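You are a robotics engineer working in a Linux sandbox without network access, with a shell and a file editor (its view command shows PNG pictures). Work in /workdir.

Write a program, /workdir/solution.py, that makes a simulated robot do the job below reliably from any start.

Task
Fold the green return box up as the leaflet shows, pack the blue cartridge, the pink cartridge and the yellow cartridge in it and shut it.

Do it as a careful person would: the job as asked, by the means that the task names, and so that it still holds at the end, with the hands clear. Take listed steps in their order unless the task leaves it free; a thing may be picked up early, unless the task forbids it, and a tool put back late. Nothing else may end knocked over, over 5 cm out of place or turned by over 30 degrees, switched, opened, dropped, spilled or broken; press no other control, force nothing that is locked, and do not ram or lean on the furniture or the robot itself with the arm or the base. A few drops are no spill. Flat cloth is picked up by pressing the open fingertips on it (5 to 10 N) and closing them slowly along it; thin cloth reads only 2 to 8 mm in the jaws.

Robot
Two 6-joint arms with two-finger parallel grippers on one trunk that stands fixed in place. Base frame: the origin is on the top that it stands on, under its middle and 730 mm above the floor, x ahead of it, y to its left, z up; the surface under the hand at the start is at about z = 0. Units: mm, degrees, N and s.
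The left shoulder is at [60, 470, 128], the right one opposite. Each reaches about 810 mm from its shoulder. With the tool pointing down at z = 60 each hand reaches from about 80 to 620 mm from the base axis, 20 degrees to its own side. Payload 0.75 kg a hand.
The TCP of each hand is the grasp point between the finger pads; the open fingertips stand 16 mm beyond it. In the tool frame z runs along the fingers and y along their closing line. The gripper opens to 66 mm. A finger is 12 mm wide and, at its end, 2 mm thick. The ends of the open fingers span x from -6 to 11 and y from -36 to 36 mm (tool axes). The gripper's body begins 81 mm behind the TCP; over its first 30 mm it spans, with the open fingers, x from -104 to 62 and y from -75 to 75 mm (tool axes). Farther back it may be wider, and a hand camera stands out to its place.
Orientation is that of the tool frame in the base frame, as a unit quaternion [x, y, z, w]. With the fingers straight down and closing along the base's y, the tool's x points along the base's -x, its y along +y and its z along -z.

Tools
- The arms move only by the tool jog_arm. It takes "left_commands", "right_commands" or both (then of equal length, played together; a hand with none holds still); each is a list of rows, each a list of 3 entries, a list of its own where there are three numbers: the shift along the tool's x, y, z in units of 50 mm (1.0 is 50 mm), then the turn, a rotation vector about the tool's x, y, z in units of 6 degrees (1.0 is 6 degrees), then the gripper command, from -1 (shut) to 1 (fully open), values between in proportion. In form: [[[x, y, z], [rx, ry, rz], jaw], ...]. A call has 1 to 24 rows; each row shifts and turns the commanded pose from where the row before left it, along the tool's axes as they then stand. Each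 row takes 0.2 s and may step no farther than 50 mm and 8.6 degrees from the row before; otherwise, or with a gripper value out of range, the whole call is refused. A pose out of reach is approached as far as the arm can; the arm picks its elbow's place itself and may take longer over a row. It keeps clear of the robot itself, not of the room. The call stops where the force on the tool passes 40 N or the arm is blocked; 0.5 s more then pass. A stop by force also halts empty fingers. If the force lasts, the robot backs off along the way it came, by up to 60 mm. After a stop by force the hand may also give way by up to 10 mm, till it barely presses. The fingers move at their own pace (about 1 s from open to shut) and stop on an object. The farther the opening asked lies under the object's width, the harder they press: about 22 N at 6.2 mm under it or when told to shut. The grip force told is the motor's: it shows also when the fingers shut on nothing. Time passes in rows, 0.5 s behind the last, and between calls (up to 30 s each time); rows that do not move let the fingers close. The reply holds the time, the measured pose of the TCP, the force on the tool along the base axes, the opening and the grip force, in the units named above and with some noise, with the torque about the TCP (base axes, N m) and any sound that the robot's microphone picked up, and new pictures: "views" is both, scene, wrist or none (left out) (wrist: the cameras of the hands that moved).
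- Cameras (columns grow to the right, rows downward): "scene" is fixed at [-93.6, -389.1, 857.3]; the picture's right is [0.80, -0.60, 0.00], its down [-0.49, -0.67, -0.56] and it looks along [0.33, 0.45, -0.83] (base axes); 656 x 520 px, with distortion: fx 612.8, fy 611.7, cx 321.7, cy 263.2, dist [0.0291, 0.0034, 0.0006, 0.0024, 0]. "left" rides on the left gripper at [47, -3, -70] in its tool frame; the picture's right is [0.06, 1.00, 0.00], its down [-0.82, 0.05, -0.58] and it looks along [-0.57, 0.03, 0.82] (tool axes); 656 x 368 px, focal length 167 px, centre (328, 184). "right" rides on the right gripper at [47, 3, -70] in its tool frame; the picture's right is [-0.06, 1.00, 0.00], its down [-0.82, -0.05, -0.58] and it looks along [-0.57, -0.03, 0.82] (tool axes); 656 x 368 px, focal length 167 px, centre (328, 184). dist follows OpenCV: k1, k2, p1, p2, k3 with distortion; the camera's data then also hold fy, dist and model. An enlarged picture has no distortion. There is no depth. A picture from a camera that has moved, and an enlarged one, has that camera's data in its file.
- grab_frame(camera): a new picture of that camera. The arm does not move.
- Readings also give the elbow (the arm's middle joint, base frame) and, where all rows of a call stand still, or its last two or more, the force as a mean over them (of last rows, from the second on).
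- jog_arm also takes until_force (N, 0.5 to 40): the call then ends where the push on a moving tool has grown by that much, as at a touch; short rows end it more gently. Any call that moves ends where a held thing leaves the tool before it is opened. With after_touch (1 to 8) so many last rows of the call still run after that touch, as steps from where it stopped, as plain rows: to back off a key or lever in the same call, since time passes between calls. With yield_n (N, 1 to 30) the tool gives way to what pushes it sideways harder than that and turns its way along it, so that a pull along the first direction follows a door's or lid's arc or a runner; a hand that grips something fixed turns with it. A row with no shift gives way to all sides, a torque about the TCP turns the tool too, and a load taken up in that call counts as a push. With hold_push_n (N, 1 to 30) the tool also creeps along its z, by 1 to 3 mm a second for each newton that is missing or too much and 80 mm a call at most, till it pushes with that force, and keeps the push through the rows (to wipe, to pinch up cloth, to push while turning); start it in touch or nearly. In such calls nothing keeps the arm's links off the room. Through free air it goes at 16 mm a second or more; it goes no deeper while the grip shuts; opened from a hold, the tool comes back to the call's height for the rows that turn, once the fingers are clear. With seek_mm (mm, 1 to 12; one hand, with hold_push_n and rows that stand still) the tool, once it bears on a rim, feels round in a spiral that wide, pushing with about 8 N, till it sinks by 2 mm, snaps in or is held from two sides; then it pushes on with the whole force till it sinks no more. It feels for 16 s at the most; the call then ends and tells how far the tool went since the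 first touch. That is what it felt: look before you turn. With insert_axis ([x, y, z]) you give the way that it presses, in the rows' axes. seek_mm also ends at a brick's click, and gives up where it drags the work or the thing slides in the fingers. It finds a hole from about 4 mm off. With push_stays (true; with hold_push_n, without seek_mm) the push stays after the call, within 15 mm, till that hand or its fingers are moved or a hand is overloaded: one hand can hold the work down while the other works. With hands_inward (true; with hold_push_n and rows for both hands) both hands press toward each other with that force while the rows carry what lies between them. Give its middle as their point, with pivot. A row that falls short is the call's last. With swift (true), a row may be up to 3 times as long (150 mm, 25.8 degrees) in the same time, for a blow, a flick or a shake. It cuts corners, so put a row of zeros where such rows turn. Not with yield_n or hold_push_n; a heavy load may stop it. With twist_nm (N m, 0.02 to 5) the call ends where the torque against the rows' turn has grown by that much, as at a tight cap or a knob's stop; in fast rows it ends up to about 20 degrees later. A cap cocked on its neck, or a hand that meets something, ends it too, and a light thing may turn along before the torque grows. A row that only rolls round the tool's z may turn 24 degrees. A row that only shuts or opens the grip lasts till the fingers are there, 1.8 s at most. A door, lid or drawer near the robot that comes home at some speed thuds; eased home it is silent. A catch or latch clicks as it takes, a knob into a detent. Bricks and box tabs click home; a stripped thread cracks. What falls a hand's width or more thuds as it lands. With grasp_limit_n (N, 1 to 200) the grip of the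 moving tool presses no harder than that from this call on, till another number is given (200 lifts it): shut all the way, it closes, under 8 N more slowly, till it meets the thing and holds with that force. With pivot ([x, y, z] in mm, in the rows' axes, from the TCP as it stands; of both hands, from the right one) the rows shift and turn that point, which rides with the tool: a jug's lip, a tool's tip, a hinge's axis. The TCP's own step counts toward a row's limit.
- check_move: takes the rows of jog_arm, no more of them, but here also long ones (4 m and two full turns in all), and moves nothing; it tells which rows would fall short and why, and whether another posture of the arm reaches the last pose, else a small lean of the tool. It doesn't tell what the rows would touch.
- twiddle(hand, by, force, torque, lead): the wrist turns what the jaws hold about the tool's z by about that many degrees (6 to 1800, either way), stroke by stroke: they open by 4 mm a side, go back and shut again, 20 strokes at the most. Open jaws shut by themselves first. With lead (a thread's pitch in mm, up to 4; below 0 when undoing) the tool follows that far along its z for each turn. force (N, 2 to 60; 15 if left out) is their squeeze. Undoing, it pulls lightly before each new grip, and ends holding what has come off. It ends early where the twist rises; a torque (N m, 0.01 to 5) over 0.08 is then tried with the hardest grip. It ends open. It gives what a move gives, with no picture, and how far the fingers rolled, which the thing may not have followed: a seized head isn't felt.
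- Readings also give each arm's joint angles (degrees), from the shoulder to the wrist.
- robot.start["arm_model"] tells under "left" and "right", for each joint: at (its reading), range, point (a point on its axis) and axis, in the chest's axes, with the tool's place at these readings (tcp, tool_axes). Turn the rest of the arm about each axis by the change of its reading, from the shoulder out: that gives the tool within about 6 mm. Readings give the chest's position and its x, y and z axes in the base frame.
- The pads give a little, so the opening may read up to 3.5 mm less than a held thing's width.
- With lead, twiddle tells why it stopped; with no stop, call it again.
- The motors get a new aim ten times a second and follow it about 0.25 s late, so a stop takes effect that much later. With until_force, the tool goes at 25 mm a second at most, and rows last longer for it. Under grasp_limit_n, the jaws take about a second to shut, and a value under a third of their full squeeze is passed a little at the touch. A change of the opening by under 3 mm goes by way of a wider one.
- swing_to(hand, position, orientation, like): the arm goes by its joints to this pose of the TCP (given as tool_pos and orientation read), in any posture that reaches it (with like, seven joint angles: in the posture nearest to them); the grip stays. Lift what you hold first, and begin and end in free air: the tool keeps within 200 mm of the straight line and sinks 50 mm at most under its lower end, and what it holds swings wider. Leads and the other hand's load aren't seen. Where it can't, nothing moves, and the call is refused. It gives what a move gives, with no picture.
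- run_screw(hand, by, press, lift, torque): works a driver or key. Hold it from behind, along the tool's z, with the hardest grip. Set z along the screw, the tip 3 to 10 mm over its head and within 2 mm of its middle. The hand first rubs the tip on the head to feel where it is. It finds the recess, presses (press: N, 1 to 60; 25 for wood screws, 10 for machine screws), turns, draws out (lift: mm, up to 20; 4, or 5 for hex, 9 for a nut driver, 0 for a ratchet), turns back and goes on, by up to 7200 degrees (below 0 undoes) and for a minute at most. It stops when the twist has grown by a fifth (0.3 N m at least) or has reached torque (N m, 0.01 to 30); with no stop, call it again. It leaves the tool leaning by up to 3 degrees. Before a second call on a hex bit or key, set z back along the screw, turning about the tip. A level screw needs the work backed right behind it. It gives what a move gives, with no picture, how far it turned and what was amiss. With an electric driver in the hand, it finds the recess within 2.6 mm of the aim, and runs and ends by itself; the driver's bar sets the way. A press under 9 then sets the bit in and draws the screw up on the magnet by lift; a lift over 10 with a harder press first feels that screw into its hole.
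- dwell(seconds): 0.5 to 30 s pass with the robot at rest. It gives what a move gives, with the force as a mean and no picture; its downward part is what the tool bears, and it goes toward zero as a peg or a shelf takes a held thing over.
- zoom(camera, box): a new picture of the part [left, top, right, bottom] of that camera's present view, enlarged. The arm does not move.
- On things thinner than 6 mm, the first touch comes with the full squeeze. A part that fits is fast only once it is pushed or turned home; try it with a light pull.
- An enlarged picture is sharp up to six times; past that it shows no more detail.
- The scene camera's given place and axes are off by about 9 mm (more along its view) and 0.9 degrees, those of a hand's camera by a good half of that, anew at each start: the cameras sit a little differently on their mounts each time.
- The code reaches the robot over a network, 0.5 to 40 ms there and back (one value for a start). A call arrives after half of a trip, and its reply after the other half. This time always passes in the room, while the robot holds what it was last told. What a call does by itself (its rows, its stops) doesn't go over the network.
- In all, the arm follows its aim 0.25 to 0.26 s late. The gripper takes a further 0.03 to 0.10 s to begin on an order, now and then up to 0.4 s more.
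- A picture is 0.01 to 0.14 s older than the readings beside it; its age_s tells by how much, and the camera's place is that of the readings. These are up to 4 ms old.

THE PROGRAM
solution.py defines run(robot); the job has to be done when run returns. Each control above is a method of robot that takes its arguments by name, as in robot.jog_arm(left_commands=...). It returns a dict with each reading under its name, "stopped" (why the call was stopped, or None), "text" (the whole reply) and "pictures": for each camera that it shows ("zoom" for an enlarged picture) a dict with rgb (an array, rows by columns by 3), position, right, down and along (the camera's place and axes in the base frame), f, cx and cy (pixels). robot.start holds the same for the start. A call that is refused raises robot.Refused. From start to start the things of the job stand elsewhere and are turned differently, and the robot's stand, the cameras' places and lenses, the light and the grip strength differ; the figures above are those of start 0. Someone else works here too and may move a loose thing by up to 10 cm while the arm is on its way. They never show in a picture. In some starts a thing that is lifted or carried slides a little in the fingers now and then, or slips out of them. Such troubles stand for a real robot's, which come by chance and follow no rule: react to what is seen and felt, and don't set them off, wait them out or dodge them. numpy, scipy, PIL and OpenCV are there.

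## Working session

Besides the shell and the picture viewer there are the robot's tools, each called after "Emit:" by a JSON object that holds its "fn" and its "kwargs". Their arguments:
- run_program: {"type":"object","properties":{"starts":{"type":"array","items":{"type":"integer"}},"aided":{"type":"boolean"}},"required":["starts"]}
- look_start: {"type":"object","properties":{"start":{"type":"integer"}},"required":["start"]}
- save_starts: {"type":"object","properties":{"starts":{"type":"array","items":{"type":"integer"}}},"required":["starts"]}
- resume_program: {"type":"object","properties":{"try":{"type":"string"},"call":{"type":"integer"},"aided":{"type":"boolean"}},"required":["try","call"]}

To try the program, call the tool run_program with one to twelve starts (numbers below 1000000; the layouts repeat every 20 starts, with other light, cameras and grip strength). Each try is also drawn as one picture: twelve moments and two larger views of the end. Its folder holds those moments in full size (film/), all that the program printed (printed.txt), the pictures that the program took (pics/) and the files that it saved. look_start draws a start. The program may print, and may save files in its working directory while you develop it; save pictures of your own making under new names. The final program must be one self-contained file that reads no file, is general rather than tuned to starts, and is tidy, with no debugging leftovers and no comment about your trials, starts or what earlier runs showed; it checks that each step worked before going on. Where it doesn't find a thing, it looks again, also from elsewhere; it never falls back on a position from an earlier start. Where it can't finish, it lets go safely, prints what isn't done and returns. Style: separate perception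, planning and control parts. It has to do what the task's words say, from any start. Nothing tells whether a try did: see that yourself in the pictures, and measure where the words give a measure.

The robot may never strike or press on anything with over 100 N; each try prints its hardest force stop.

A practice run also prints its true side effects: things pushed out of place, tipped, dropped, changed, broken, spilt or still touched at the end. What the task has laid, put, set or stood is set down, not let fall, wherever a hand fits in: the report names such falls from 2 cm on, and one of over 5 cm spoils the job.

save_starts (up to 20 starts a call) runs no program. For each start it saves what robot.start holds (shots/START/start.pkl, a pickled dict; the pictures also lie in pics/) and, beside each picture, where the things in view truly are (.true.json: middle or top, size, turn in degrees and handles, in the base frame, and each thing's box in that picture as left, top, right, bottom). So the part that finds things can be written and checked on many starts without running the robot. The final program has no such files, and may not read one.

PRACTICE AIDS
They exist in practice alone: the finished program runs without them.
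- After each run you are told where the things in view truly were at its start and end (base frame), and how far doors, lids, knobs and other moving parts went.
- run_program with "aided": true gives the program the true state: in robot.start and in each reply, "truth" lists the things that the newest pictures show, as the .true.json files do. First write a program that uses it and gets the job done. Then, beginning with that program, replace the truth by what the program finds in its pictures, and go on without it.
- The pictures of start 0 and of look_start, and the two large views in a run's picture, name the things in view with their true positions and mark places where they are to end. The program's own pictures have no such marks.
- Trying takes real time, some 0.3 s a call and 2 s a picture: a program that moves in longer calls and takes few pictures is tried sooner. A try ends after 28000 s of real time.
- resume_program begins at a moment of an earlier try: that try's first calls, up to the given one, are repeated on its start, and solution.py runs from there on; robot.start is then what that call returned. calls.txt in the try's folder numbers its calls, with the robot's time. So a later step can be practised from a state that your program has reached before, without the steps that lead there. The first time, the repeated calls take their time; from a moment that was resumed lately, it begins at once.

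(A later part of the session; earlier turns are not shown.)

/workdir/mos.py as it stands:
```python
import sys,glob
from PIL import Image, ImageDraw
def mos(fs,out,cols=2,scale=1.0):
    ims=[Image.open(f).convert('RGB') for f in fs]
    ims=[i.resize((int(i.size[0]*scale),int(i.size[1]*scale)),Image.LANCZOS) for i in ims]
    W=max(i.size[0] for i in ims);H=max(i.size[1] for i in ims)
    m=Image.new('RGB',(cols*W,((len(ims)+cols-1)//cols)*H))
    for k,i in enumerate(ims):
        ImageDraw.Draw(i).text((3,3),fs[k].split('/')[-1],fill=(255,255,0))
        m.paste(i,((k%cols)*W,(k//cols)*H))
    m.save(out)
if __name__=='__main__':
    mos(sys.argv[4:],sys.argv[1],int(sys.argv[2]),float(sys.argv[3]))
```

Emit:
{"fn": "run_program", "kwargs": {"starts": [1], "aided": true}}

```text
start 1: the program ran to its end; ended at 37 s after 44 calls; force stops 0; side effects: none; picture: runs/004_start1/film.png
truly, at the start (base frame, mm): green return box middle [263.0, 135.0, 2.0], turned 17.0 degrees; blue cartridge middle [178.0, -237.0, 8.0], turned 156.0 degrees; green return box inside top [263.0, 136.0, 3.0], turned 17.0 degrees; pink cartridge middle [350.0, -104.0, 8.0], turned 66.0 degrees; yellow cartridge middle [184.0, -110.0, 8.0], turned -118.0 degrees; green return box right front ear middle [395.0, 84.0, 2.0], turned to -0.0 degrees (shut 90.0, open 0.0); green return box right side middle [369.0, 168.0, 2.0], turned to -0.0 degrees (shut 90.0, open 0.0); green return box front wall middle [290.0, 48.0, 2.0], turned to -0.0 degrees (shut 90.0, open 0.0); green return box wall top middle [300.0, 17.0, 2.0], turned to -0.0 degrees (shut 90.0, open 0.0); green return box inner wall middle [309.0, -13.0, 2.0], turned to -0.0 degrees (shut 90.0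, open 0.0); green return box right back ear middle [343.0, 251.0, 2.0], turned to 0.0 degrees (shut 90.0, open 0.0); green return box back wall middle [236.0, 221.0, 2.0], turned to -0.0 degrees (shut 90.0, open 0.0); green return box left front ear middle [184.0, 18.0, 2.0], turned to -0.0 degrees (shut 90.0, open 0.0); green return box left side middle [158.0, 102.0, 2.0], turned to -0.0 degrees (shut 90.0, open 0.0); leaflet middle [605.0, 168.0, 133.0], turned -93.0 degrees; green return box left back ear middle [132.0, 185.0, 2.0], turned to 0.0 degrees (shut 90.0, open 0.0)
truly, at the end (base frame, mm): green return box middle [264.0, 133.0, 2.0], turned 17.0 degrees; blue cartridge middle [178.0, -237.0, 8.0], turned 156.0 degrees; green return box inside top [264.0, 135.0, 3.0], turned 17.0 degrees; pink cartridge middle [350.0, -104.0, 8.0], turned 66.0 degrees; yellow cartridge middle [184.0, -110.0, 8.0], turned -118.0 degrees; green return box front wall middle [291.0, 47.0, 2.0], turned to 0.0 degrees (shut 90.0, open 0.0); green return box left side middle [158.0, 100.0, 2.0], turned to 0.0 degrees (shut 90.0, open 0.0); green return box back wall middle [237.0, 220.0, 2.0], turned to -0.0 degrees (shut 90.0, open 0.0); green return box wall top middle [301.0, 16.0, 2.0], turned to -0.0 degrees (shut 90.0, open 0.0); green return box left front ear middle [185.0, 17.0, 2.0], turned to 0.0 degrees (shut 90.0, open 0.0); green return box right side middle [370.0, 166.0, 2.0], turned to 0.0 degrees (shut 90.0, open 0.0); green return box left back ear middle [132.0, 184.0, 2.0], turned to 0.0 degrees (shut 90.0, open 0.0); green return box inner wall middle [310.0, -15.0, 2.0], turned to -0.0 degrees (shut 90.0, open 0.0); green return box right front ear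 middle [396.0, 82.0, 2.0], turned to 0.0 degrees (shut 90.0, open 0.0); green return box right back ear middle [343.0, 250.0, 2.0], turned to 0.0 degrees (shut 90.0, open 0.0); green return box lid middle [212.0, 302.0, 2.0], turned to 0.0 degrees (shut 90.0, open 0.0)
truly, parts that move: green return box right front ear turns from 90 (shut) to 0 (open) degrees: -0 at the start, -0 to -0 on the way, 0 at the end; green return box right side turns from 90 (shut) to 0 (open) degrees: -0 at the start, -0 to -0 on the way, 0 at the end; green return box front wall turns from 90 (shut) to 0 (open) degrees: -0 at the start, -0 to -0 on the way, 0 at the end; green return box wall top turns from 90 (shut) to 0 (open) degrees: -0 at the start, -0 to -0 on the way, -0 at the end; green return box inner wall turns from 90 (shut) to 0 (open) degrees: -0 at the start, -0 to -0 on the way, -0 at the end; green return box right back ear turns from 90 (shut) to 0 (open) degrees: 0 at the start, 0 to 0 on the way, 0 at the end; green return box back wall turns from 90 (shut) to 0 (open) degrees: -0 at the start, -0 to -0 on the way, -0 at the end; green return box left front ear turns from 90 (shut) to 0 (open) degrees: -0 at the start, -0 to -0 on the way, 0 at the end
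2.5 [256.5 119.4 128.8] [ 1.4  0.7 -0.5] [5.0, -7.6, -0.1] 65.7 None
down 24.4 [254.8 119.5  68.4] [ 0.3  0.1 -0.3] [1.7, -0.6, 2.5] 0.0 None
touch 27.3 [254.2 120.6  18.5] [ 0.2  0.1 -0.3] [1.2, -1.6, 2.9] 0.0 stopped in row 12 (left hand): the force on the tool changed by as much as was asked; the commanded pose now lies on the row's line, as far along as the tool got
clock: 27.3
left_tool_pos: [254.2, 120.6, 18.5]
left_orientation: [0.003, 1.0, 0.002, -0.001]
left_contact_force: [1.2, -1.6, 2.9]
left_torque: [0.13, 0.03, -0.01]
left_gripper_width: 0.0
left_grasp_force: 19.2
left_joint angles: [60.9, 19.3, 0.0, 105.9, 0.0, 55.0, 60.5]
left_elbow: [138.1, 332.5, 393.1]
right_tool_pos: [433.0, -307.1, 205.1]
right_orientation: [-0.003, 1.0, -0.003, -0.009]
right_contact_force: [-0.1, -0.4, -0.2]
right_torque: [-0.01, 0.02, -0.01]
right_gripper_width: 65.9
right_grasp_force: 0.0
right_joint angles: [23.6, 10.0, 0.0, 81.6, 0.1, 89.5, 23.2]
right_elbow: [165.1, -425.2, 415.6]
left joints allow a turn about the tool's z of: [230.0, -110.0]
chest position: [-0.0, -0.1, 127.8]
chest axes: [[1.0, 0.0, 0.0], [0.0, 1.0, 0.0], [0.0, 0.0, 1.0]]
stopped in row 12 (left hand): the force on the tool changed by as much as was asked; the commanded pose now lies on the row's line, as far along as the tool got
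z+2 28.0 [254.4 120.4  18.5] [ 0.1  0.  -0.3] [-0.2, -1.8, 2.6] 0.0 None
z+2 28.7 [254.7 119.8  18.6] [ 0.   0.  -0.3] [-0.8, 0.2, 5.5] 0.0 None
z+2 29.4 [254.9 119.3  18.5] [-0.2 -0.1 -0.5] [0.8, -1.1, 8.9] 0.0 None
z+2 30.1 [255.1 119.2  18.7] [-0.3 -0.2 -0.5] [-0.5, 1.4, 12.9] 0.0 None
z+2 30.9 [255.2 119.1  18.7] [-0.3 -0.2 -0.5] [-2.0, 3.3, 15.8] 0.0 None
z+2 31.6 [255.3 118.8  18.7] [-0.5 -0.2 -0.5] [-2.4, 2.9, 18.7] 0.0 None
z-2 32.3 [255.4 118.8  18.7] [-0.5 -0.2 -0.5] [-1.7, 1.7, 17.2] 0.0 None
z-2 33.0 [255.4 118.8  18.7] [-0.5 -0.2 -0.5] [-3.0, 4.4, 11.5] 0.0 None
z-2 33.7 [255.4 118.8  18.7] [-0.5 -0.2 -0.5] [-0.5, 2.1, 5.6] 0.0 None
z-2 34.4 [255.4 118.8  18.8] [-0.5 -0.2 -0.5] [-0.4, 0.7, 3.9] 0.0 None
z-2 35.2 [254.9 119.7  18.6] [-0.2 -0.1 -0.3] [-1.7, 1.4, 1.5] 0.0 None
z-2 35.9 [254.3 120.5  18.5] [ 0.   0.  -0.5] [0.0, -0.4, 0.6] 0.0 None
z-2 36.6 [253.6 121.9  18.6] [ 0.3  0.2 -0.3] [-0.4, 0.6, -1.2] 0.0 None
z-2 37.3 [253.1 122.7  18.5] [ 0.6  0.3 -0.3] [0.9, -1.9, -2.3] 0.0 None
left hand would fall short: row 1 (row 1: joint 2 at its end (1 is at the shoulder); short by 388.0 mm and 0.0 degrees; no clear posture reaches the last pose from here)
```

```bash
cd /workdir; d=$(ls -d runs/* | tail -1); cat $d/printed.txt | cut -c1-400; ls $d/pics; python3 mos.py v/a.png 2 1 $(ls $d/pics/0*.png | tail -5)
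```

```text
start 0.0 [335.1 110.5 204. ] [ 1.   0.8 -0.3] [-1.0, -0.2, -1.0] 65.7 None
zero 0.7 [335.2 110.3 204. ] [ 1.   0.8 -0.3] [2.4, -2.9, 1.3] 65.7 None
zero 1.5 [335.2 110.3 203.9] [ 1.   0.8 -0.3] [2.8, -3.2, 1.6] 65.7 None
zero 2.2 [335.2 110.3 203.9] [ 1.   0.8 -0.3] [1.7, -2.0, 1.6] 65.7 None
clock: 2.2
left_tool_pos: [335.2, 110.3, 203.9]
left_orientation: [0.003, 1.0, 0.009, -0.007]
left_contact_force: [1.7, -2.0, 1.6]
left_mean force: [1.91, -3.09, 1.59]
left_torque: [0.08, -0.01, 0.02]
left_gripper_width: 65.7
left_grasp_force: 0.0
left_joint angles: [52.6, 19.9, 0.0, 67.5, 0.0, 93.9, 52.2]
left_elbow: [154.2, 346.3, 391.4]
right_tool_pos: [433.1, -307.2, 205.2]
right_orientation: [-0.003, 1.0, -0.003, -0.009]
right_contact_force: [1.2, 0.6, 1.1]
right_mean force: [0.8, 0.36, 0.82]
right_torque: [-0.06, 0.01, -0.01]
right_gripper_width: 65.9
right_grasp_force: 0.1
right_joint angles: [23.6, 10.0, 0.0, 81.5, 0.1, 89.5, 23.2]
right_elbow: [165.1, -425.2, 415.6]
left joints allow a turn about the tool's z of: [220.0, -120.0]
chest position: [-0.0, -0.1, 127.8]
chest axes: [[1.0, 0.0, 0.0], [0.0, 1.0, 0.0], [0.0, 0.0, 1.0]]
['stopped', 'text', 'clock', 'left_tool_pos', 'left_orientation', 'left_contact_force', 'left_mean force', 'left_torque', 'left_gripper_width', 'left_grasp_force', 'left_joint angles', 'left_elbow', 'right_tool_pos', 'right_orientation', 'right_contact_force', 'right_mean force', 'right_torque', 'right_gripper_width', 'right_grasp_force', 'right_joint angles', 'right_elbow', "left joints allow a t
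z+2 2.9 [336.1 109.3 203.8] [ 0.8  0.6 -0.3] [3.2, -4.1, 2.6] 65.7 None
z+2 3.6 [335.7 109.2 201.1] [ 0.8  0.6 -0.3] [3.1, -4.2, 2.7] 65.7 None
z+2 4.3 [336.3 108.9 199.4] [ 0.7  0.5 -0.3] [3.0, -4.2, 2.8] 65.7 None
z+2 5.0 [335.6 109.6 195.9] [ 0.9  0.7 -0.3] [3.9, -4.1, 2.2] 65.7 None
z+2 5.8 [335.7 109.3 195.2] [ 0.8  0.6 -0.3] [3.2, -4.4, 3.2] 65.7 None
z+2 6.5 [335.8 109.7 191.9] [ 0.9  0.6 -0.3] [3.8, -5.8, 2.7] 65.7 None
z-2 7.3 [335.2 110.2 191.9] [ 1.1  0.8 -0.3] [-0.1, 0.2, -0.8] 65.7 None
z-2 8.0 [334.5 110.7 193.9] [ 1.3  0.9 -0.3] [-3.9, 4.3, -3.3] 65.7 None
z-2 8.7 [334.5 111.1 194.9] [ 1.3  0.9 -0.3] [-4.4, 4.8, -3.8] 65.7 None
z-2 9.4 [334.8 111.  197.2] [ 1.3  0.9 -0.3] [-4.0, 5.8, -4.3] 65.7 None
z-2 10.2 [334.4 111.3 198.1] [ 1.4  1.  -0.3] [-3.8, 4.9, -3.0] 65.7 None
z-2 10.9 [333.9 111.5 199.3] [ 1.5  1.1 -0.3] [-3.2, 3.6, -4.0] 65.7 None
x+2 11.6 [334.  111.3 199.5] [ 1.4  1.  -0.3] [2.4, -2.4, 0.4] 65.7 None
x+2 12.3 [334.  111.  199.6] [ 1.3  1.  -0.3] [5.0, -5.8, 1.4] 65.7 None
x+2 13.0 [333.3 109.9 199.5] [ 1.3  0.9 -0.3] [6.6, -7.4, 2.9] 65.7 None
x+2 13.7 [330.3 109.9 199.2] [ 1.4  1.  -0.3] [7.2, -7.8, 3.6] 65.7 None
y+2 14.4 [329.8 110.6 199.7] [ 1.3  1.  -0.3] [7.2, -9.0, 2.3] 65.7 None
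y+2 15.2 [328.8 112.  198.9] [ 1.4  1.  -0.3] [6.6, -9.0, 2.2] 65.7 None
y+2 15.9 [327.7 113.4 198.8] [ 1.4  1.  -0.3] [6.8, -8.4, 2.8] 65.7 None
y+2 16.6 [327.4 113.8 199. ] [ 1.4  0.9 -0.3] [5.2, -8.1, 1.5] 65.7 None
big 17.7 [256.4 119.4 128.5] [ 1.4  0.7 -0.5] [3.6, -7.3, 0.6] 65.7 None
dwell 20.2 [255.8 120.  128.2] [ 1.4  0.7 -0.3] [4.7, -6.0, 0.0] 65.7 None
bigback 21.3 [326.8 121.6 203.8] [ 0.9  0.7 -0.2] [-5.3, 6.4, -2.8] 65.7 None
big 22.5 [256.5 119.4 128.8] [ 1.4  0.7 -0.5] [5.0, -7.6, -0.1] 65.7 None
down 24.4 [254.8 119.5  68.4] [ 0.3  0.1 -0.3] [1.7, -0.6, 2.5] 0.0 None
touch 27.3 [254.2 120.6  18.5] [ 0.2  0.1 -0.3] [1.2, -1.6, 2.9] 0.0 stopped in row 12 (left hand): the force on the tool changed by as much as was asked; the commanded pose now lies on the row's line, as far along as the tool got
clock: 27.3
left_tool_pos: [254.2, 120.6, 18.5]
left_orientation: [0.003, 1.0, 0.002, -0.001]
left_contact_force: [1.2, -1.6, 2.9]
left_torque: [0.13, 0.03, -0.01]
left_gripper_width: 0.0
left_grasp_force: 19.2
left_joint angles: [60.9, 19.3, 0.0, 105.9, 0.0, 55.0, 60.5]
left_elbow: [138.1, 332.5, 393.1]
right_tool_pos: [433.0, -307.1, 205.1]
right_orientation: [-0.003, 1.0, -0.003, -0.009]
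right_contact_force: [-0.1, -0.4, -0.2]
right_torque: [-0.01, 0.02, -0.01]
right_gripper_width: 65.9
right_grasp_force: 0.0
right_joint angles: [23.6, 10.0, 0.0, 81.6, 0.1, 89.5, 23.2]
right_elbow: [165.1, -425.2, 415.6]
left joints allow a turn about the tool's z of: [230.0, -110.0]
chest position: [-0.0, -0.1, 127.8]
chest axes: [[1.0, 0.0, 0.0], [0.0, 1.0, 0.0], [0.0, 0.0, 1.0]]
stopped in row 12 (left hand): the force on the tool changed by as much as was asked; the commanded pose now lies on the row's line, as far along as the tool got
z+2 28.0 [254.4 120.4  18.5] [ 0.1  0.  -0.3] [-0.2, -1.8, 2.6] 0.0 None
z+2 28.7 [254.7 119.8  18.6] [ 0.   0.  -0.3] [-0.8, 0.2, 5.5] 0.0 None
z+2 29.4 [254.9 119.3  18.5] [-0.2 -0.1 -0.5] [0.8, -1.1, 8.9] 0.0 None
z+2 30.1 [255.1 119.2  18.7] [-0.3 -0.2 -0.5] [-0.5, 1.4, 12.9] 0.0 None
z+2 30.9 [255.2 119.1  18.7] [-0.3 -0.2 -0.5] [-2.0, 3.3, 15.8] 0.0 None
z+2 31.6 [255.3 118.8  18.7] [-0.5 -0.2 -0.5] [-2.4, 2.9, 18.7] 0.0 None
z-2 32.3 [255.4 118.8  18.7] [-0.5 -0.2 -0.5] [-1.7, 1.7, 17.2] 0.0 None
z-2 33.0 [255.4 118.8  18.7] [-0.5 -0.2 -0.5] [-3.0, 4.4, 11.5] 0.0 None
z-2 33.7 [255.4 118.8  18.7] [-0.5 -0.2 -0.5] [-0.5, 2.1, 5.6] 0.0 None
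z-2 34.4 [255.4 118.8  18.8] [-0.5 -0.2 -0.5] [-0.4, 0.7, 3.9] 0.0 None
z-2 35.2 [254.9 119.7  18.6] [-0.2 -0.1 -0.3] [-1.7, 1.4, 1.5] 0.0 None
z-2 35.9 [254.3 120.5  18.5] [ 0.   0.  -0.5] [0.0, -0.4, 0.6] 0.0 None
z-2 36.6 [253.6 121.9  18.6] [ 0.3  0.2 -0.3] [-0.4, 0.6, -1.2] 0.0 None
z-2 37.3 [253.1 122.7  18.5] [ 0.6  0.3 -0.3] [0.9, -1.9, -2.3] 0.0 None
left hand would fall short: row 1 (row 1: joint 2 at its end (1 is at the shoulder); short by 388.0 mm and 0.0 degrees; no clear posture reaches the last pose from here)
000_left.json
000_left.png
000_right.json
000_right.png
000_scene.json
000_scene.png
027_left.json
027_left.png
032_left.json
032_left.png
032_scene.json
032_scene.png
033_left.json
033_left.png
033_scene.json
033_scene.png
```

View /workdir/v/a.png

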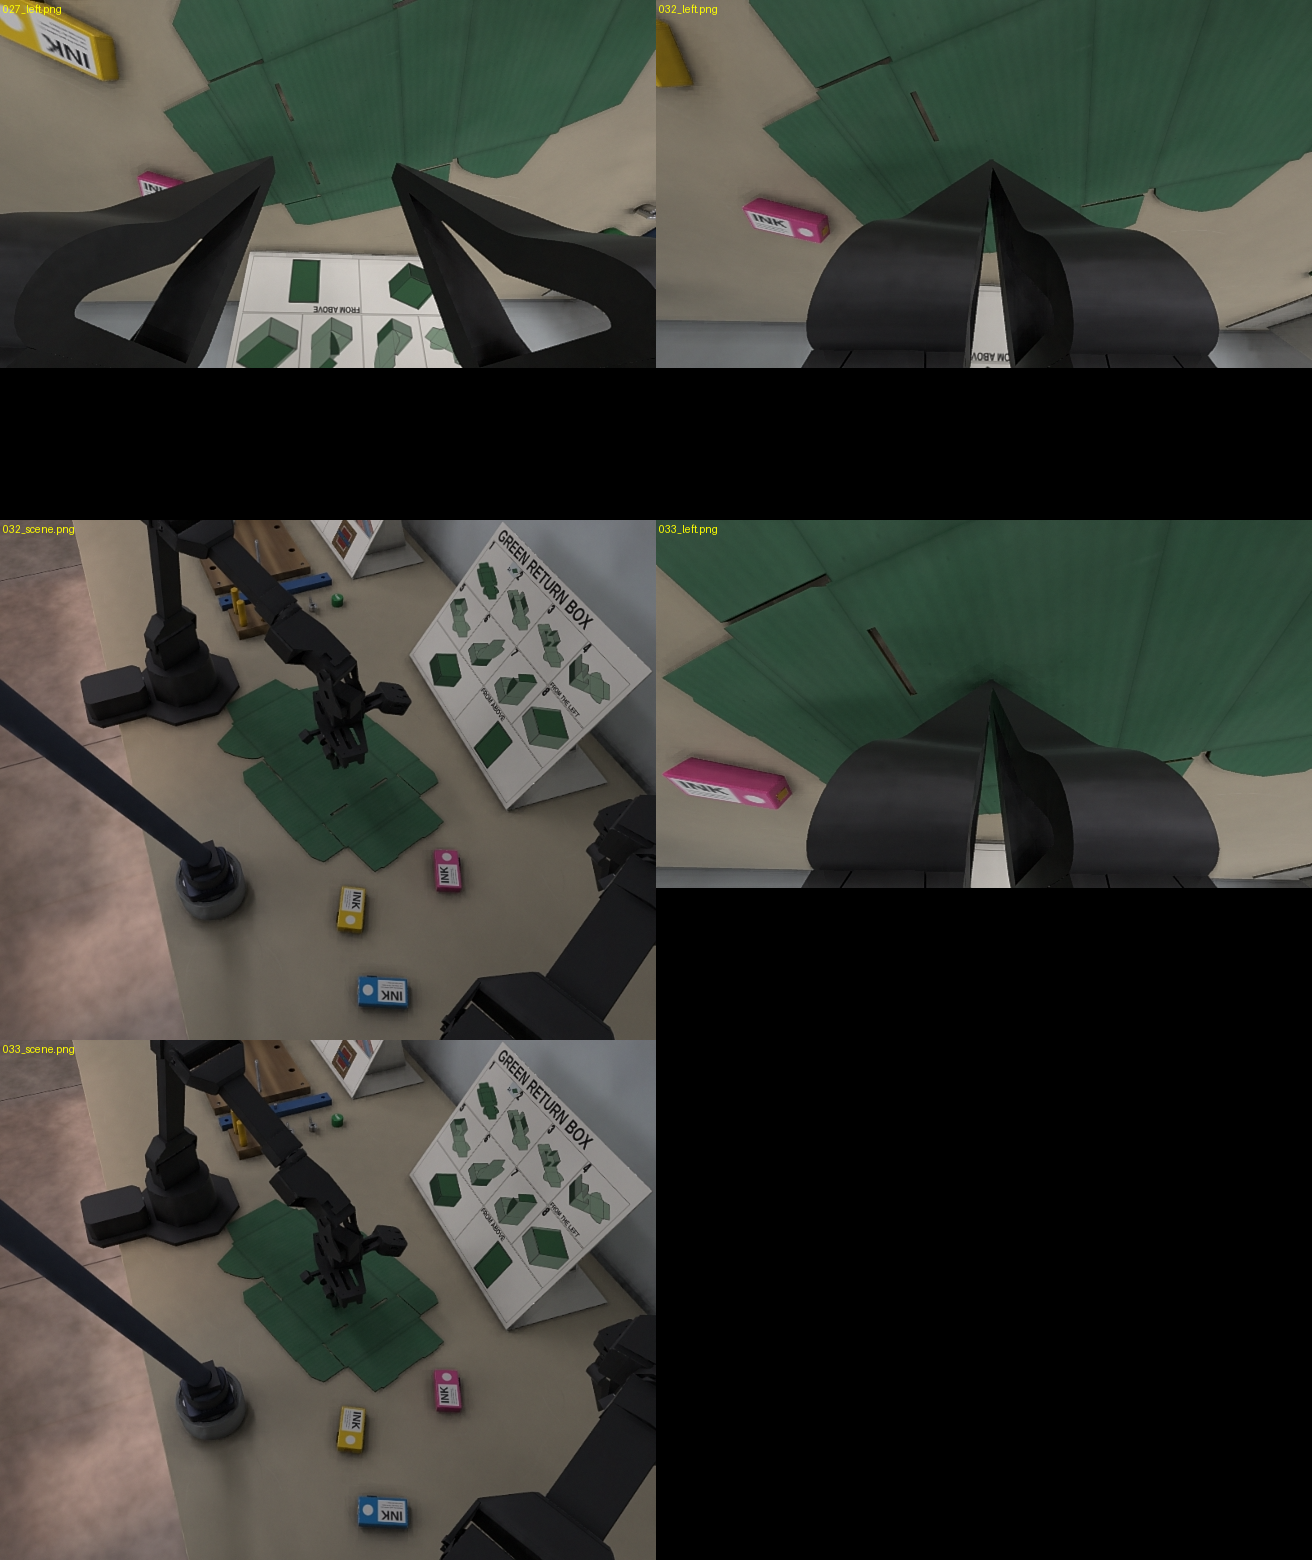

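```bash
cd /workdir; cat > lib0.py <<'E'
import numpy as np, pickle, time, cv2
from scipy.spatial.transform import Rotation as Rot
np.set_printoptions(precision=1,suppress=True,linewidth=200)
def rv(v): return Rot.from_rotvec(v).as_matrix()
def rvd(axis,deg):
    axis=np.array(axis,float); return rv(axis/np.linalg.norm(axis)*np.radians(deg))
def logm(R): return Rot.from_matrix(R).as_rotvec()
def T(R,p):
    M=np.eye(4);M[:3,:3]=R;M[:3,3]=p;return M
def inv(M): return T(M[:3,:3].T,-M[:3,:3].T@M[:3,3])
def frame(z,y):
    z=np.array(z,float);z/=np.linalg.norm(z);y=np.array(y,float);y=y-z*(y@z);y/=np.linalg.norm(y)
    return np.stack([np.cross(y,z),y,z],1)
def meas(r,h): return T(Rot.from_quat(r[h+'_orientation']).as_matrix(),r[h+'_tool_pos'])
def interp(A,B,s): return T(A[:3,:3]@rv(s*logm(A[:3,:3].T@B[:3,:3])),A[:3,3]+s*(B[:3,3]-A[:3,3]))
def dist(A,B): return np.linalg.norm(A[:3,3]-B[:3,3]),np.degrees(np.linalg.norm(logm(A[:3,:3].T@B[:3,:3])))
def tip(p,z,y,off=(0,0,16)):
    R=frame(z,y);return T(R,np.array(p,float)-R@np.array(off,float))
HANDS=('left','right')
class Ctl:
    def __init__(s,robot):
        s.robot=robot;s.r=robot.start;s.cmd={h:meas(s.r,h) for h in HANDS};s.jaw={h:(1.0 if s.r[h+'_gripper_width']>60 else -1.0) for h in HANDS};s.log=[]
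    def move(s,step=30,ang=7,jaw={},n=None,kw={},**paths):
        paths={h:[s.cmd[h]]+(list(p) if isinstance(p,list) else [p]) for h,p in paths.items()}
        s.jaw.update(jaw)
        seq={h:[p[0]] for h,p in paths.items()}
        for i in range(1,len(next(iter(paths.values())))):
            k=n or max(max(1,int(np.ceil(max(dist(p[i-1],p[i])[0]/step,dist(p[i-1],p[i])[1]/ang)))) for p in paths.values())
            for h,p in paths.items(): seq[h]+=[interp(p[i-1],p[i],(j+1)/k) for j in range(k)]
        N=len(next(iter(seq.values())))-1
        for a in range(0,N,24):
            b=min(N,a+24);args={}
            for h,q in seq.items():
                rows=[]
                for i in range(a,b):
                    D=inv(q[i])@q[i+1];rows.append([(D[:3,3]/50).tolist(),(np.degrees(logm(D[:3,:3]))/6).tolist(),float(s.jaw[h])])
                args[h+'_commands']=rows
            k2=dict(kw)
            if b<N:k2.pop('views',None)
            s.r=s.robot.jog_arm(**args,**k2)
            if s.r['stopped']:
                print('  STOP',s.r['stopped'][:150])
                for h,q in seq.items():
                    M=meas(s.r,h);c=[interp(q[i],q[i+1],t/10) for i in range(a,b) for t in range(11)]
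                    s.cmd[h]=min(c,key=lambda C:dist(C,M)[0])
                return False
            for h,q in seq.items(): s.cmd[h]=q[b]
            s.log.append(({h:s.cmd[h] for h in HANDS},{k:v for k,v in s.r.items() if k not in('pictures','text')}))
        return True
    def show(s,tag,h):
        M=meas(s.r,h);print(tag,h,s.r['clock'],'tip',(M@[0,0,16,1])[:3],'err',M[:3,3]-s.cmd[h][:3,3],'F',s.r[h+'_contact_force'],s.r[h+'_gripper_width'])
    def truth(s,r=None):
        r=r or s.r
        o=[]
        for t in r.get('truth',[]):
            n=t['name']
            if n=='green return box': o.insert(0,f"box{t['centre']} yaw{t['yaw']} tilt{t['tilt']}")
            elif 'now' in t and n.startswith('green'): o.append(''.join(w[0] for w in n[17:].split()).upper()+f"={t['now']:.0f}")
        print('   ',' '.join(o[:1]+sorted(o[1:])))
def boxT(r):
    d={t['name']:t for t in r['truth']};b=d['green return box']
    return T(rvd([0,0,1],b['yaw']),[b['centre'][0],b['centre'][1],0])
E
cat lib0.py > solution.py; cat >> solution.py <<'E'
def run(robot):
    c=Ctl(robot);B=boxT(robot.start);data=[]
    rng=np.random.default_rng(0)
    park={'left':tip([330,400,230],[0,0,-1],[0,1,0]),'right':tip([330,-330,230],[0,0,-1],[0,1,0])}
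    c.move(**park)
    for h,sg in(('left',1),('right',-1)):
        for i in range(14):
            yaw=rng.uniform(-90,90)+(-30*sg);tilt=rng.uniform(0,45);az=np.radians(rng.uniform(-90,90)-sg*70)
            z=np.array([np.cos(az)*np.sin(np.radians(tilt)),np.sin(az)*np.sin(np.radians(tilt)),-np.cos(np.radians(tilt))])
            p=[rng.uniform(230,340),rng.uniform(30,230) if sg>0 else rng.uniform(-30,90),rng.uniform(50,130)]
            c.move(**{h:tip(p,z,rvd([0,0,1],yaw)@[0,1,0])},kw=dict(views='wrist'))
            c.show(i,h)
            data.append((h,c.cmd[h],c.r))
        c.move(**park)
    pickle.dump((robot.start,data),open('cal.pkl','wb'))
    # finger shape
    L=tip([300,60,100],[0,0,-1],[1,0,0])
    c.move(left=L,right=tip([300,-110,150],rvd([1,0,0],-35)@[0,1,0],[-1,0,0]),kw=dict(views='both'))
    robot.zoom(camera='right',box=[228,0,428,160])
    c.move(left=tip([300,60,100],[0,0,-1],[0,1,0]),kw=dict(views='both'))
    robot.grab_frame(camera='right')
    robot.zoom(camera='right',box=[228,0,428,160])
E
```

```text
(no output)
```

Emit:
{"fn": "run_program", "kwargs": {"starts": [13], "aided": true}}

```text
start 13: the program ran to its end; ended at 84 s after 36 calls; force stops 0; side effects: none; picture: runs/005_start13/film.png
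truly, at the start (base frame, mm): green return box middle [295.0, 174.0, 2.0], turned -7.0 degrees; blue cartridge middle [189.0, -112.0, 8.0], turned 153.0 degrees; green return box inside top [295.0, 176.0, 3.0], turned -7.0 degrees; pink cartridge middle [448.0, -62.0, 8.0], turned 85.0 degrees; yellow cartridge middle [424.0, -152.0, 8.0], turned 16.0 degrees; green return box right side middle [404.0, 160.0, 2.0], turned to -0.0 degrees (shut 90.0, open 0.0); green return box right front ear middle [393.0, 73.0, 2.0], turned to -0.0 degrees (shut 90.0, open 0.0); green return box right back ear middle [415.0, 247.0, 2.0], turned to 0.0 degrees (shut 90.0, open 0.0); green return box front wall middle [283.0, 84.0, 2.0], turned to -0.0 degrees (shut 90.0, open 0.0); green return box back wall middle [306.0, 264.0, 2.0], turned to -0.0 degrees (shut 90.0, open 0.0); green return box wall top middle [279.0, 52.0, 2.0], turned to -0.0 degrees (shut 90.0, open 0.0); green return box inner wall middle [275.0, 20.0, 2.0], turned to -0.0 degrees (shut 90.0, open 0.0); green return box right lid wing middle [414.0, 340.0, 2.0], turned to 0.0 degrees (shut 90.0, open 0.0); green return box lid middle [316.0, 349.0, 2.0], turned to -0.0 degrees (shut 90.0, open 0.0); leaflet middle [598.0, 319.0, 133.0], turned -88.0 degrees; green return box left side middle [185.0, 187.0, 2.0], turned to -0.0 degrees (shut 90.0, open 0.0)
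truly, at the end (base frame, mm): green return box middle [295.0, 174.0, 2.0], turned -7.0 degrees; blue cartridge middle [189.0, -112.0, 8.0], turned 153.0 degrees; green return box inside top [295.0, 176.0, 3.0], turned -7.0 degrees; pink cartridge middle [448.0, -62.0, 8.0], turned 85.0 degrees; yellow cartridge middle [424.0, -152.0, 8.0], turned 16.0 degrees; green return box front wall middle [283.0, 84.0, 2.0], turned to -0.0 degrees (shut 90.0, open 0.0); green return box wall top middle [279.0, 52.0, 2.0], turned to -0.0 degrees (shut 90.0, open 0.0); green return box right front ear middle [393.0, 73.0, 2.0], turned to -0.0 degrees (shut 90.0, open 0.0); green return box right side middle [404.0, 160.0, 2.0], turned to -0.0 degrees (shut 90.0, open 0.0); green return box inner wall middle [275.0, 20.0, 2.0], turned to -0.0 degrees (shut 90.0, open 0.0); green return box left front ear middle [174.0, 100.0, 2.0], turned to -0.0 degrees (shut 90.0, open 0.0); green return box left side middle [185.0, 187.0, 2.0], turned to -0.0 degrees (shut 90.0, open 0.0); green return box back wall middle [306.0, 264.0, 2.0], turned to -0.0 degrees (shut 90.0, open 0.0); green return box right back ear middle [415.0, 247.0, 2.0], turned to 0.0 degrees (shut 90.0, open 0.0); green return box left back ear middle [196.0, 274.0, 2.0], turned to 0.0 degrees (shut 90.0, open 0.0); green return box lid middle [316.0, 349.0, 2.0], turned to -0.0 degrees (shut 90.0, open 0.0)
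truly, parts that move: green return box right side turns from 90 (shut) to 0 (open) degrees: -0 at the start, -0 to -0 on the way, -0 at the end; green return box right front ear turns from 90 (shut) to 0 (open) degrees: -0 at the start, -0 to -0 on the way, -0 at the end; green return box right back ear turns from 90 (shut) to 0 (open) degrees: 0 at the start, 0 to 0 on the way, 0 at the end; green return box front wall turns from 90 (shut) to 0 (open) degrees: -0 at the start, -0 to -0 on the way, -0 at the end; green return box back wall turns from 90 (shut) to 0 (open) degrees: -0 at the start, -0 to -0 on the way, -0 at the end; green return box wall top turns from 90 (shut) to 0 (open) degrees: -0 at the start, -0 to -0 on the way, -0 at the end; green return box inner wall turns from 90 (shut) to 0 (open) degrees: -0 at the start, -0 to -0 on the way, -0 at the end; green return box right lid wing turns from 90 (shut) to 0 (open) degrees: 0 at the start, 0 to 0 on the way, 0 at the end
0 left 4.8 tip [232.1 196.  125. ] err [-0.   3.4  2. ] F [-0.7, 2.2, 0.6] 66.0
1 left 6.5 tip [332.6 191.9  57.3] err [-0.2 -1.1  7. ] F [-0.2, -1.4, 2.7] 66.0
2 left 8.8 tip [250.7 206.1  93.1] err [ 1.2  3.5 -0.2] F [-2.9, 4.9, -1.5] 66.0
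3 left 12.4 tip [241.1 166.4 101.7] err [-2.7  2.3 -0. ] F [-5.2, 2.9, -0.3] 66.0
4 left 15.0 tip [336.9 171.8 102.6] err [-1.   4.8  0.6] F [-2.6, 5.9, 0.3] 66.0
5 left 16.7 tip [307.9 137.4  76.2] err [-1.6  2.2  1.4] F [-4.9, 4.1, -0.4] 66.0
6 left 19.2 tip [271.9 143.6  80.4] err [ 2.4 -0.7  4.6] F [1.4, -0.6, 1.8] 66.0
7 left 21.1 tip [326.6  77.7 101.3] err [-1.5  2.2  1.5] F [-4.1, 5.3, -0.7] 66.0
8 left 24.8 tip [258.8 204.9  55. ] err [ 2.3 -0.5  0.2] F [1.7, -5.7, -1.5] 66.0
9 left 27.1 tip [315.4  77.1  55.2] err [-2.3  0.9  1. ] F [-4.4, 5.9, -0.5] 66.0
10 left 28.2 tip [292.5  91.7  93.3] err [ -1.2   1.6 -10.5] F [-0.5, 0.1, -3.0] 66.0
11 left 30.3 tip [242.1 155.2 123.8] err [ 0.6 -0.7 -0.4] F [3.3, -4.3, 0.1] 66.0
12 left 32.1 tip [278.5 155.5 128.7] err [ 1.8  1.5 -0.9] F [4.2, -1.8, -0.8] 66.0
13 left 35.4 tip [284.3 139.3 113.4] err [-0.5  3.4  0.5] F [-2.1, 5.4, -1.3] 66.0
0 right 40.6 tip [333.2 -22.9 106.8] err [ 0.7 -6.5 -1.4] F [-6.1, -6.3, -1.0] 66.1
1 right 43.2 tip [327.9  31.6 114.4] err [ 11.9 -58.5  -7.9] F [-1.6, -1.6, 0.1] 66.1
2 right 44.0 tip [320.9  31.8 112.7] err [-9.  12.2 48.5] F [-3.4, -6.9, -1.3] 66.1
3 right 47.9 tip [317.2  -9.7 133.2] err [ 35.3 -41.1   5.6] F [3.7, 6.1, 1.4] 66.1
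4 right 52.7 tip [302.7 -35.6  42.5] err [ 71.9 -89.2  -7.6] F [-4.9, -4.9, 0.1] 66.1
5 right 57.0 tip [295.4 -29.2  33.9] err [ 51.2 -96.5 -20.3] F [4.8, 9.2, -1.2] 66.1
6 right 59.9 tip [356.9  -3.3  95.1] err [57.4 -2.2 26.4] F [-6.0, -11.3, -2.0] 66.1
7 right 63.5 tip [308.7 -22.7  88.7] err [ 43.1 -69.3  -8.4] F [1.9, 8.0, -0.4] 66.1
8 right 64.9 tip [284.5  -2.7  89.5] err [ 11.3 -77.2 -13.1] F [3.6, 7.1, -0.5] 66.1
9 right 66.4 tip [304.   19.4  65.7] err [  7.3 -53.8   3.4] F [-3.3, -8.0, 0.1] 66.1
10 right 69.6 tip [326.1  20.2 115.8] err [  9.9 -13.9  -3.9] F [3.1, 5.9, -2.6] 66.1
11 right 72.2 tip [341.4   5.  118.9] err [37.2 -5.1 10.1] F [-2.5, -7.4, -1.1] 66.1
12 right 73.5 tip [341.6  -2.2 114.6] err [ 97.7 -23.3  27.5] F [-3.5, -6.5, -0.8] 66.1
13 right 74.6 tip [340.8  -3.5 112. ] err [65.8 -4.4 -6. ] F [4.6, 8.2, 0.2] 66.1
```

```bash
cd /workdir; d=$(ls -d runs/* | tail -1); ls $d;  python3 mos.py v/a.png 3 1 $(ls $d/pics/0*.png | tail -8)
```

```text
cal.pkl
calls.txt
film
film.png
pics
printed.txt
solution.py
```

View /workdir/v/a.png

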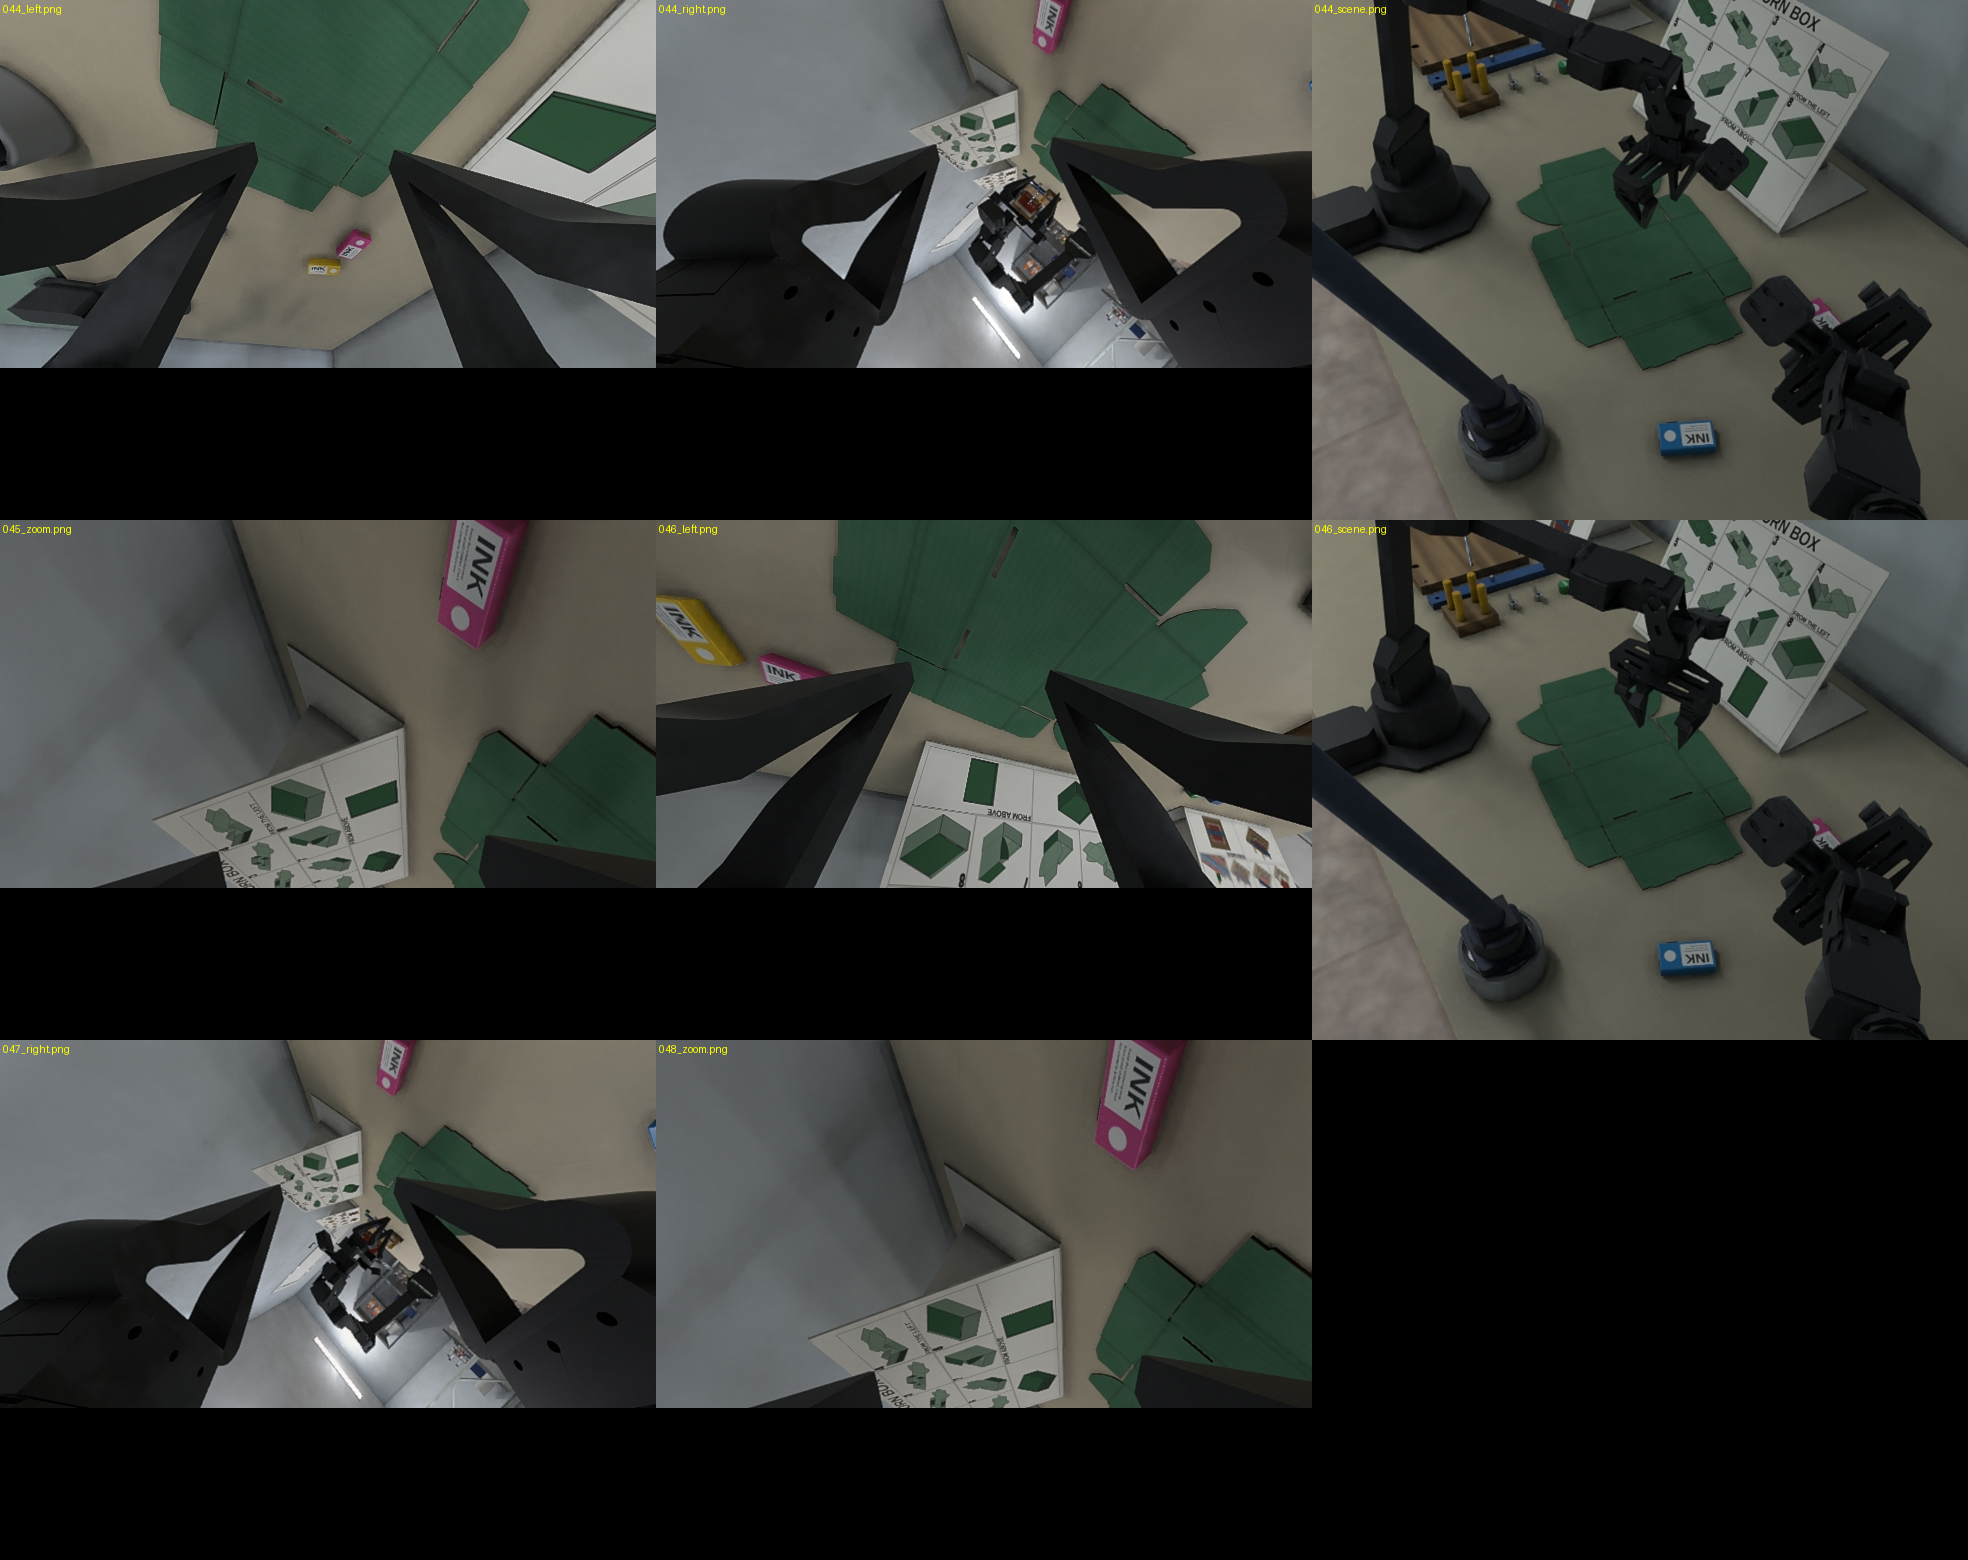

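```bash
cd /workdir; grep -i -c short runs/005_start13/printed.txt; cat > t.py <<'E'
from lib0 import *
for s in range(20):
    st=pickle.load(open(f'shots/{s}/start.pkl','rb'))
    o=[]
    for h in HANDS:
        p=st['pictures'][h];M=inv(meas(st,h))
        o+=[(M@np.r_[p['position'],1])[:3],np.round(M[:3,:3]@p['along']*100),p['f'],p['rgb'].shape[:2],'dist' in p]
    print(s,*o)
st,data=pickle.load(open('runs/005_start13/cal.pkl','rb'))
print(data[15][2]['text'][-500:])
print(st['arm_model']['right'])
E
python3 t.py
```

```text
0
0 [ 47.3  -3.6 -69.4] [-57.   3.  82.] 166.8 (368, 656) False [ 46.9   2.9 -70.1] [-57.  -4.  82.] 166.8 (368, 656) False
1 [ 46.7  -2.7 -69.3] [-58.   3.  82.] 166.8 (368, 656) False [ 47.4   3.5 -70.1] [-58.  -4.  82.] 166.8 (368, 656) False
2 [ 47.4  -3.4 -69.3] [-57.   3.  82.] 166.8 (368, 656) False [ 46.6   2.6 -70. ] [-58.  -3.  82.] 166.8 (368, 656) False
3 [ 47.6  -2.4 -69.2] [-57.   4.  82.] 166.8 (368, 656) False [ 47.4   2.3 -69.8] [-57.  -3.  82.] 166.8 (368, 656) False
4 [ 47.7  -3.5 -69.1] [-57.   3.  82.] 166.8 (368, 656) False [ 46.5   2.7 -69.9] [-57.  -4.  82.] 166.8 (368, 656) False
5 [ 46.6  -2.5 -69.2] [-57.   3.  82.] 166.8 (368, 656) False [ 47.2   3.3 -69.9] [-58.  -3.  82.] 166.8 (368, 656) False
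6 [ 47.   -2.3 -69.6] [-57.   3.  82.] 166.8 (368, 656) False [ 47.8   3.  -70.2] [-57.  -4.  82.] 166.8 (368, 656) False
7 [ 46.9  -2.1 -69.3] [-58.   3.  82.] 166.8 (368, 656) False [ 47.8   3.  -69.7] [-58.  -3.  82.] 166.8 (368, 656) False
8 [ 48.1  -3.  -69.3] [-57.   4.  82.] 166.8 (368, 656) False [ 47.3   2.3 -70. ] [-57.  -3.  82.] 166.8 (368, 656) False
9 [ 46.6  -2.9 -69.2] [-57.   3.  82.] 166.8 (368, 656) False [ 46.9   3.5 -70.1] [-57.  -4.  82.] 166.8 (368, 656) False
10 [ 47.7  -2.3 -69.1] [-57.   4.  82.] 166.8 (368, 656) False [ 47.6   2.4 -69.7] [-57.  -3.  82.] 166.8 (368, 656) False
11 [ 47.6  -3.4 -69.2] [-57.   4.  82.] 166.8 (368, 656) False [ 46.9   2.8 -70.1] [-57.  -3.  82.] 166.8 (368, 656) False
12 [ 47.2  -2.4 -69.3] [-57.   3.  82.] 166.8 (368, 656) False [ 47.8   2.7 -70.4] [-57.  -3.  82.] 166.8 (368, 656) False
13 [ 46.9  -2.6 -69.3] [-58.   3.  82.] 166.8 (368, 656) False [ 47.8   2.9 -69.9] [-58.  -4.  82.] 166.8 (368, 656) False
14 [ 47.   -3.3 -69.2] [-57.   3.  82.] 166.8 (368, 656) False [ 47.    3.1 -70. ] [-58.  -4.  82.] 166.8 (368, 656) False
15 [ 47.6  -1.9 -69.3] [-57.   4.  82.] 166.8 (368, 656) False [ 48.    2.8 -69.8] [-57.  -3.  82.] 166.8 (368, 656) False
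16 [ 47.5  -2.2 -69.3] [-57.   3.  82.] 166.8 (368, 656) False [ 47.4   2.5 -70.1] [-57.  -3.  82.] 166.8 (368, 656) False
17 [ 47.5  -2.5 -69.6] [-58.   3.  82.] 166.8 (368, 656) False [ 47.2   2.8 -69.9] [-57.  -4.  82.] 166.8 (368, 656) False
18 [ 48.   -2.8 -69.3] [-57.   3.  82.] 166.8 (368, 656) False [ 47.7   2.1 -69.9] [-57.  -3.  82.] 166.8 (368, 656) False
19 [ 46.8  -2.3 -69.4] [-57.   3.  82.] 166.8 (368, 656) False [ 47.5   3.2 -70. ] [-57.  -4.  82.] 166.8 (368, 656) False
rce: [-1.6, -1.6, 0.1]
right_torque: [-0.05, 0.11, -0.02]
right_gripper_width: 66.1
right_grasp_force: 0.1
right_joint angles: [64.3, 55.9, 0.0, 18.3, -6.5, 106.4, -1.6]
right_elbow: [182.5, -215.8, 247.6]
right hand out of reach, approached as far as the arm can: row 10 (row 10: the arm is stretched; short by 7.0 mm and 7.0 degrees)
right joints allow a turn about the tool's z of: [170.0, -170.0]
chest position: [-0.1, -0.1, 128.0]
chest axes: [[1.0, 0.0, 0.0], [0.0, 1.0, 0.0], [0.0, 0.0, 1.0]]
{'at': [50.95, 10.37, 0.0, 81.15, -0.02, 89.78, 50.5], 'range': [[-175.0, 175.0], [-104.0, 70.0], [0.0, 0.0], [2.0, 178.0], [-175.0, 175.0], [-105.0, 126.0], [-175.0, 175.0]], 'point': [[60.0, -470.0, -48.0], [60.0, -470.0, 0.0], [60.0, -470.0, 0.0], [130.9, -382.6, 284.4], [256.9, -227.3, 279.1], [319.9, -149.7, 276.4], [318.4, -151.5, 171.7]], 'axis': [[0.0, 0.0, 1.0], [-0.7766, 0.63, 0.0], [0.0, 0.0, 0.0], [-0.7766, 0.63, 0.0], [0.6298, 0.7763, -0.0266], [-0.7766, 0.63, -0.0004], [-0.014, -0.0179, -0.9997]], 'slides': [False, False, False, False, False, False, False], 'tcp': [317.2, -153.2, 76.7], 'tool_axes': [[-0.9999, -0.0068, 0.0133], [-0.0071, 0.9998, -0.0178], [-0.0132, -0.0179, -0.9998]]}
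```

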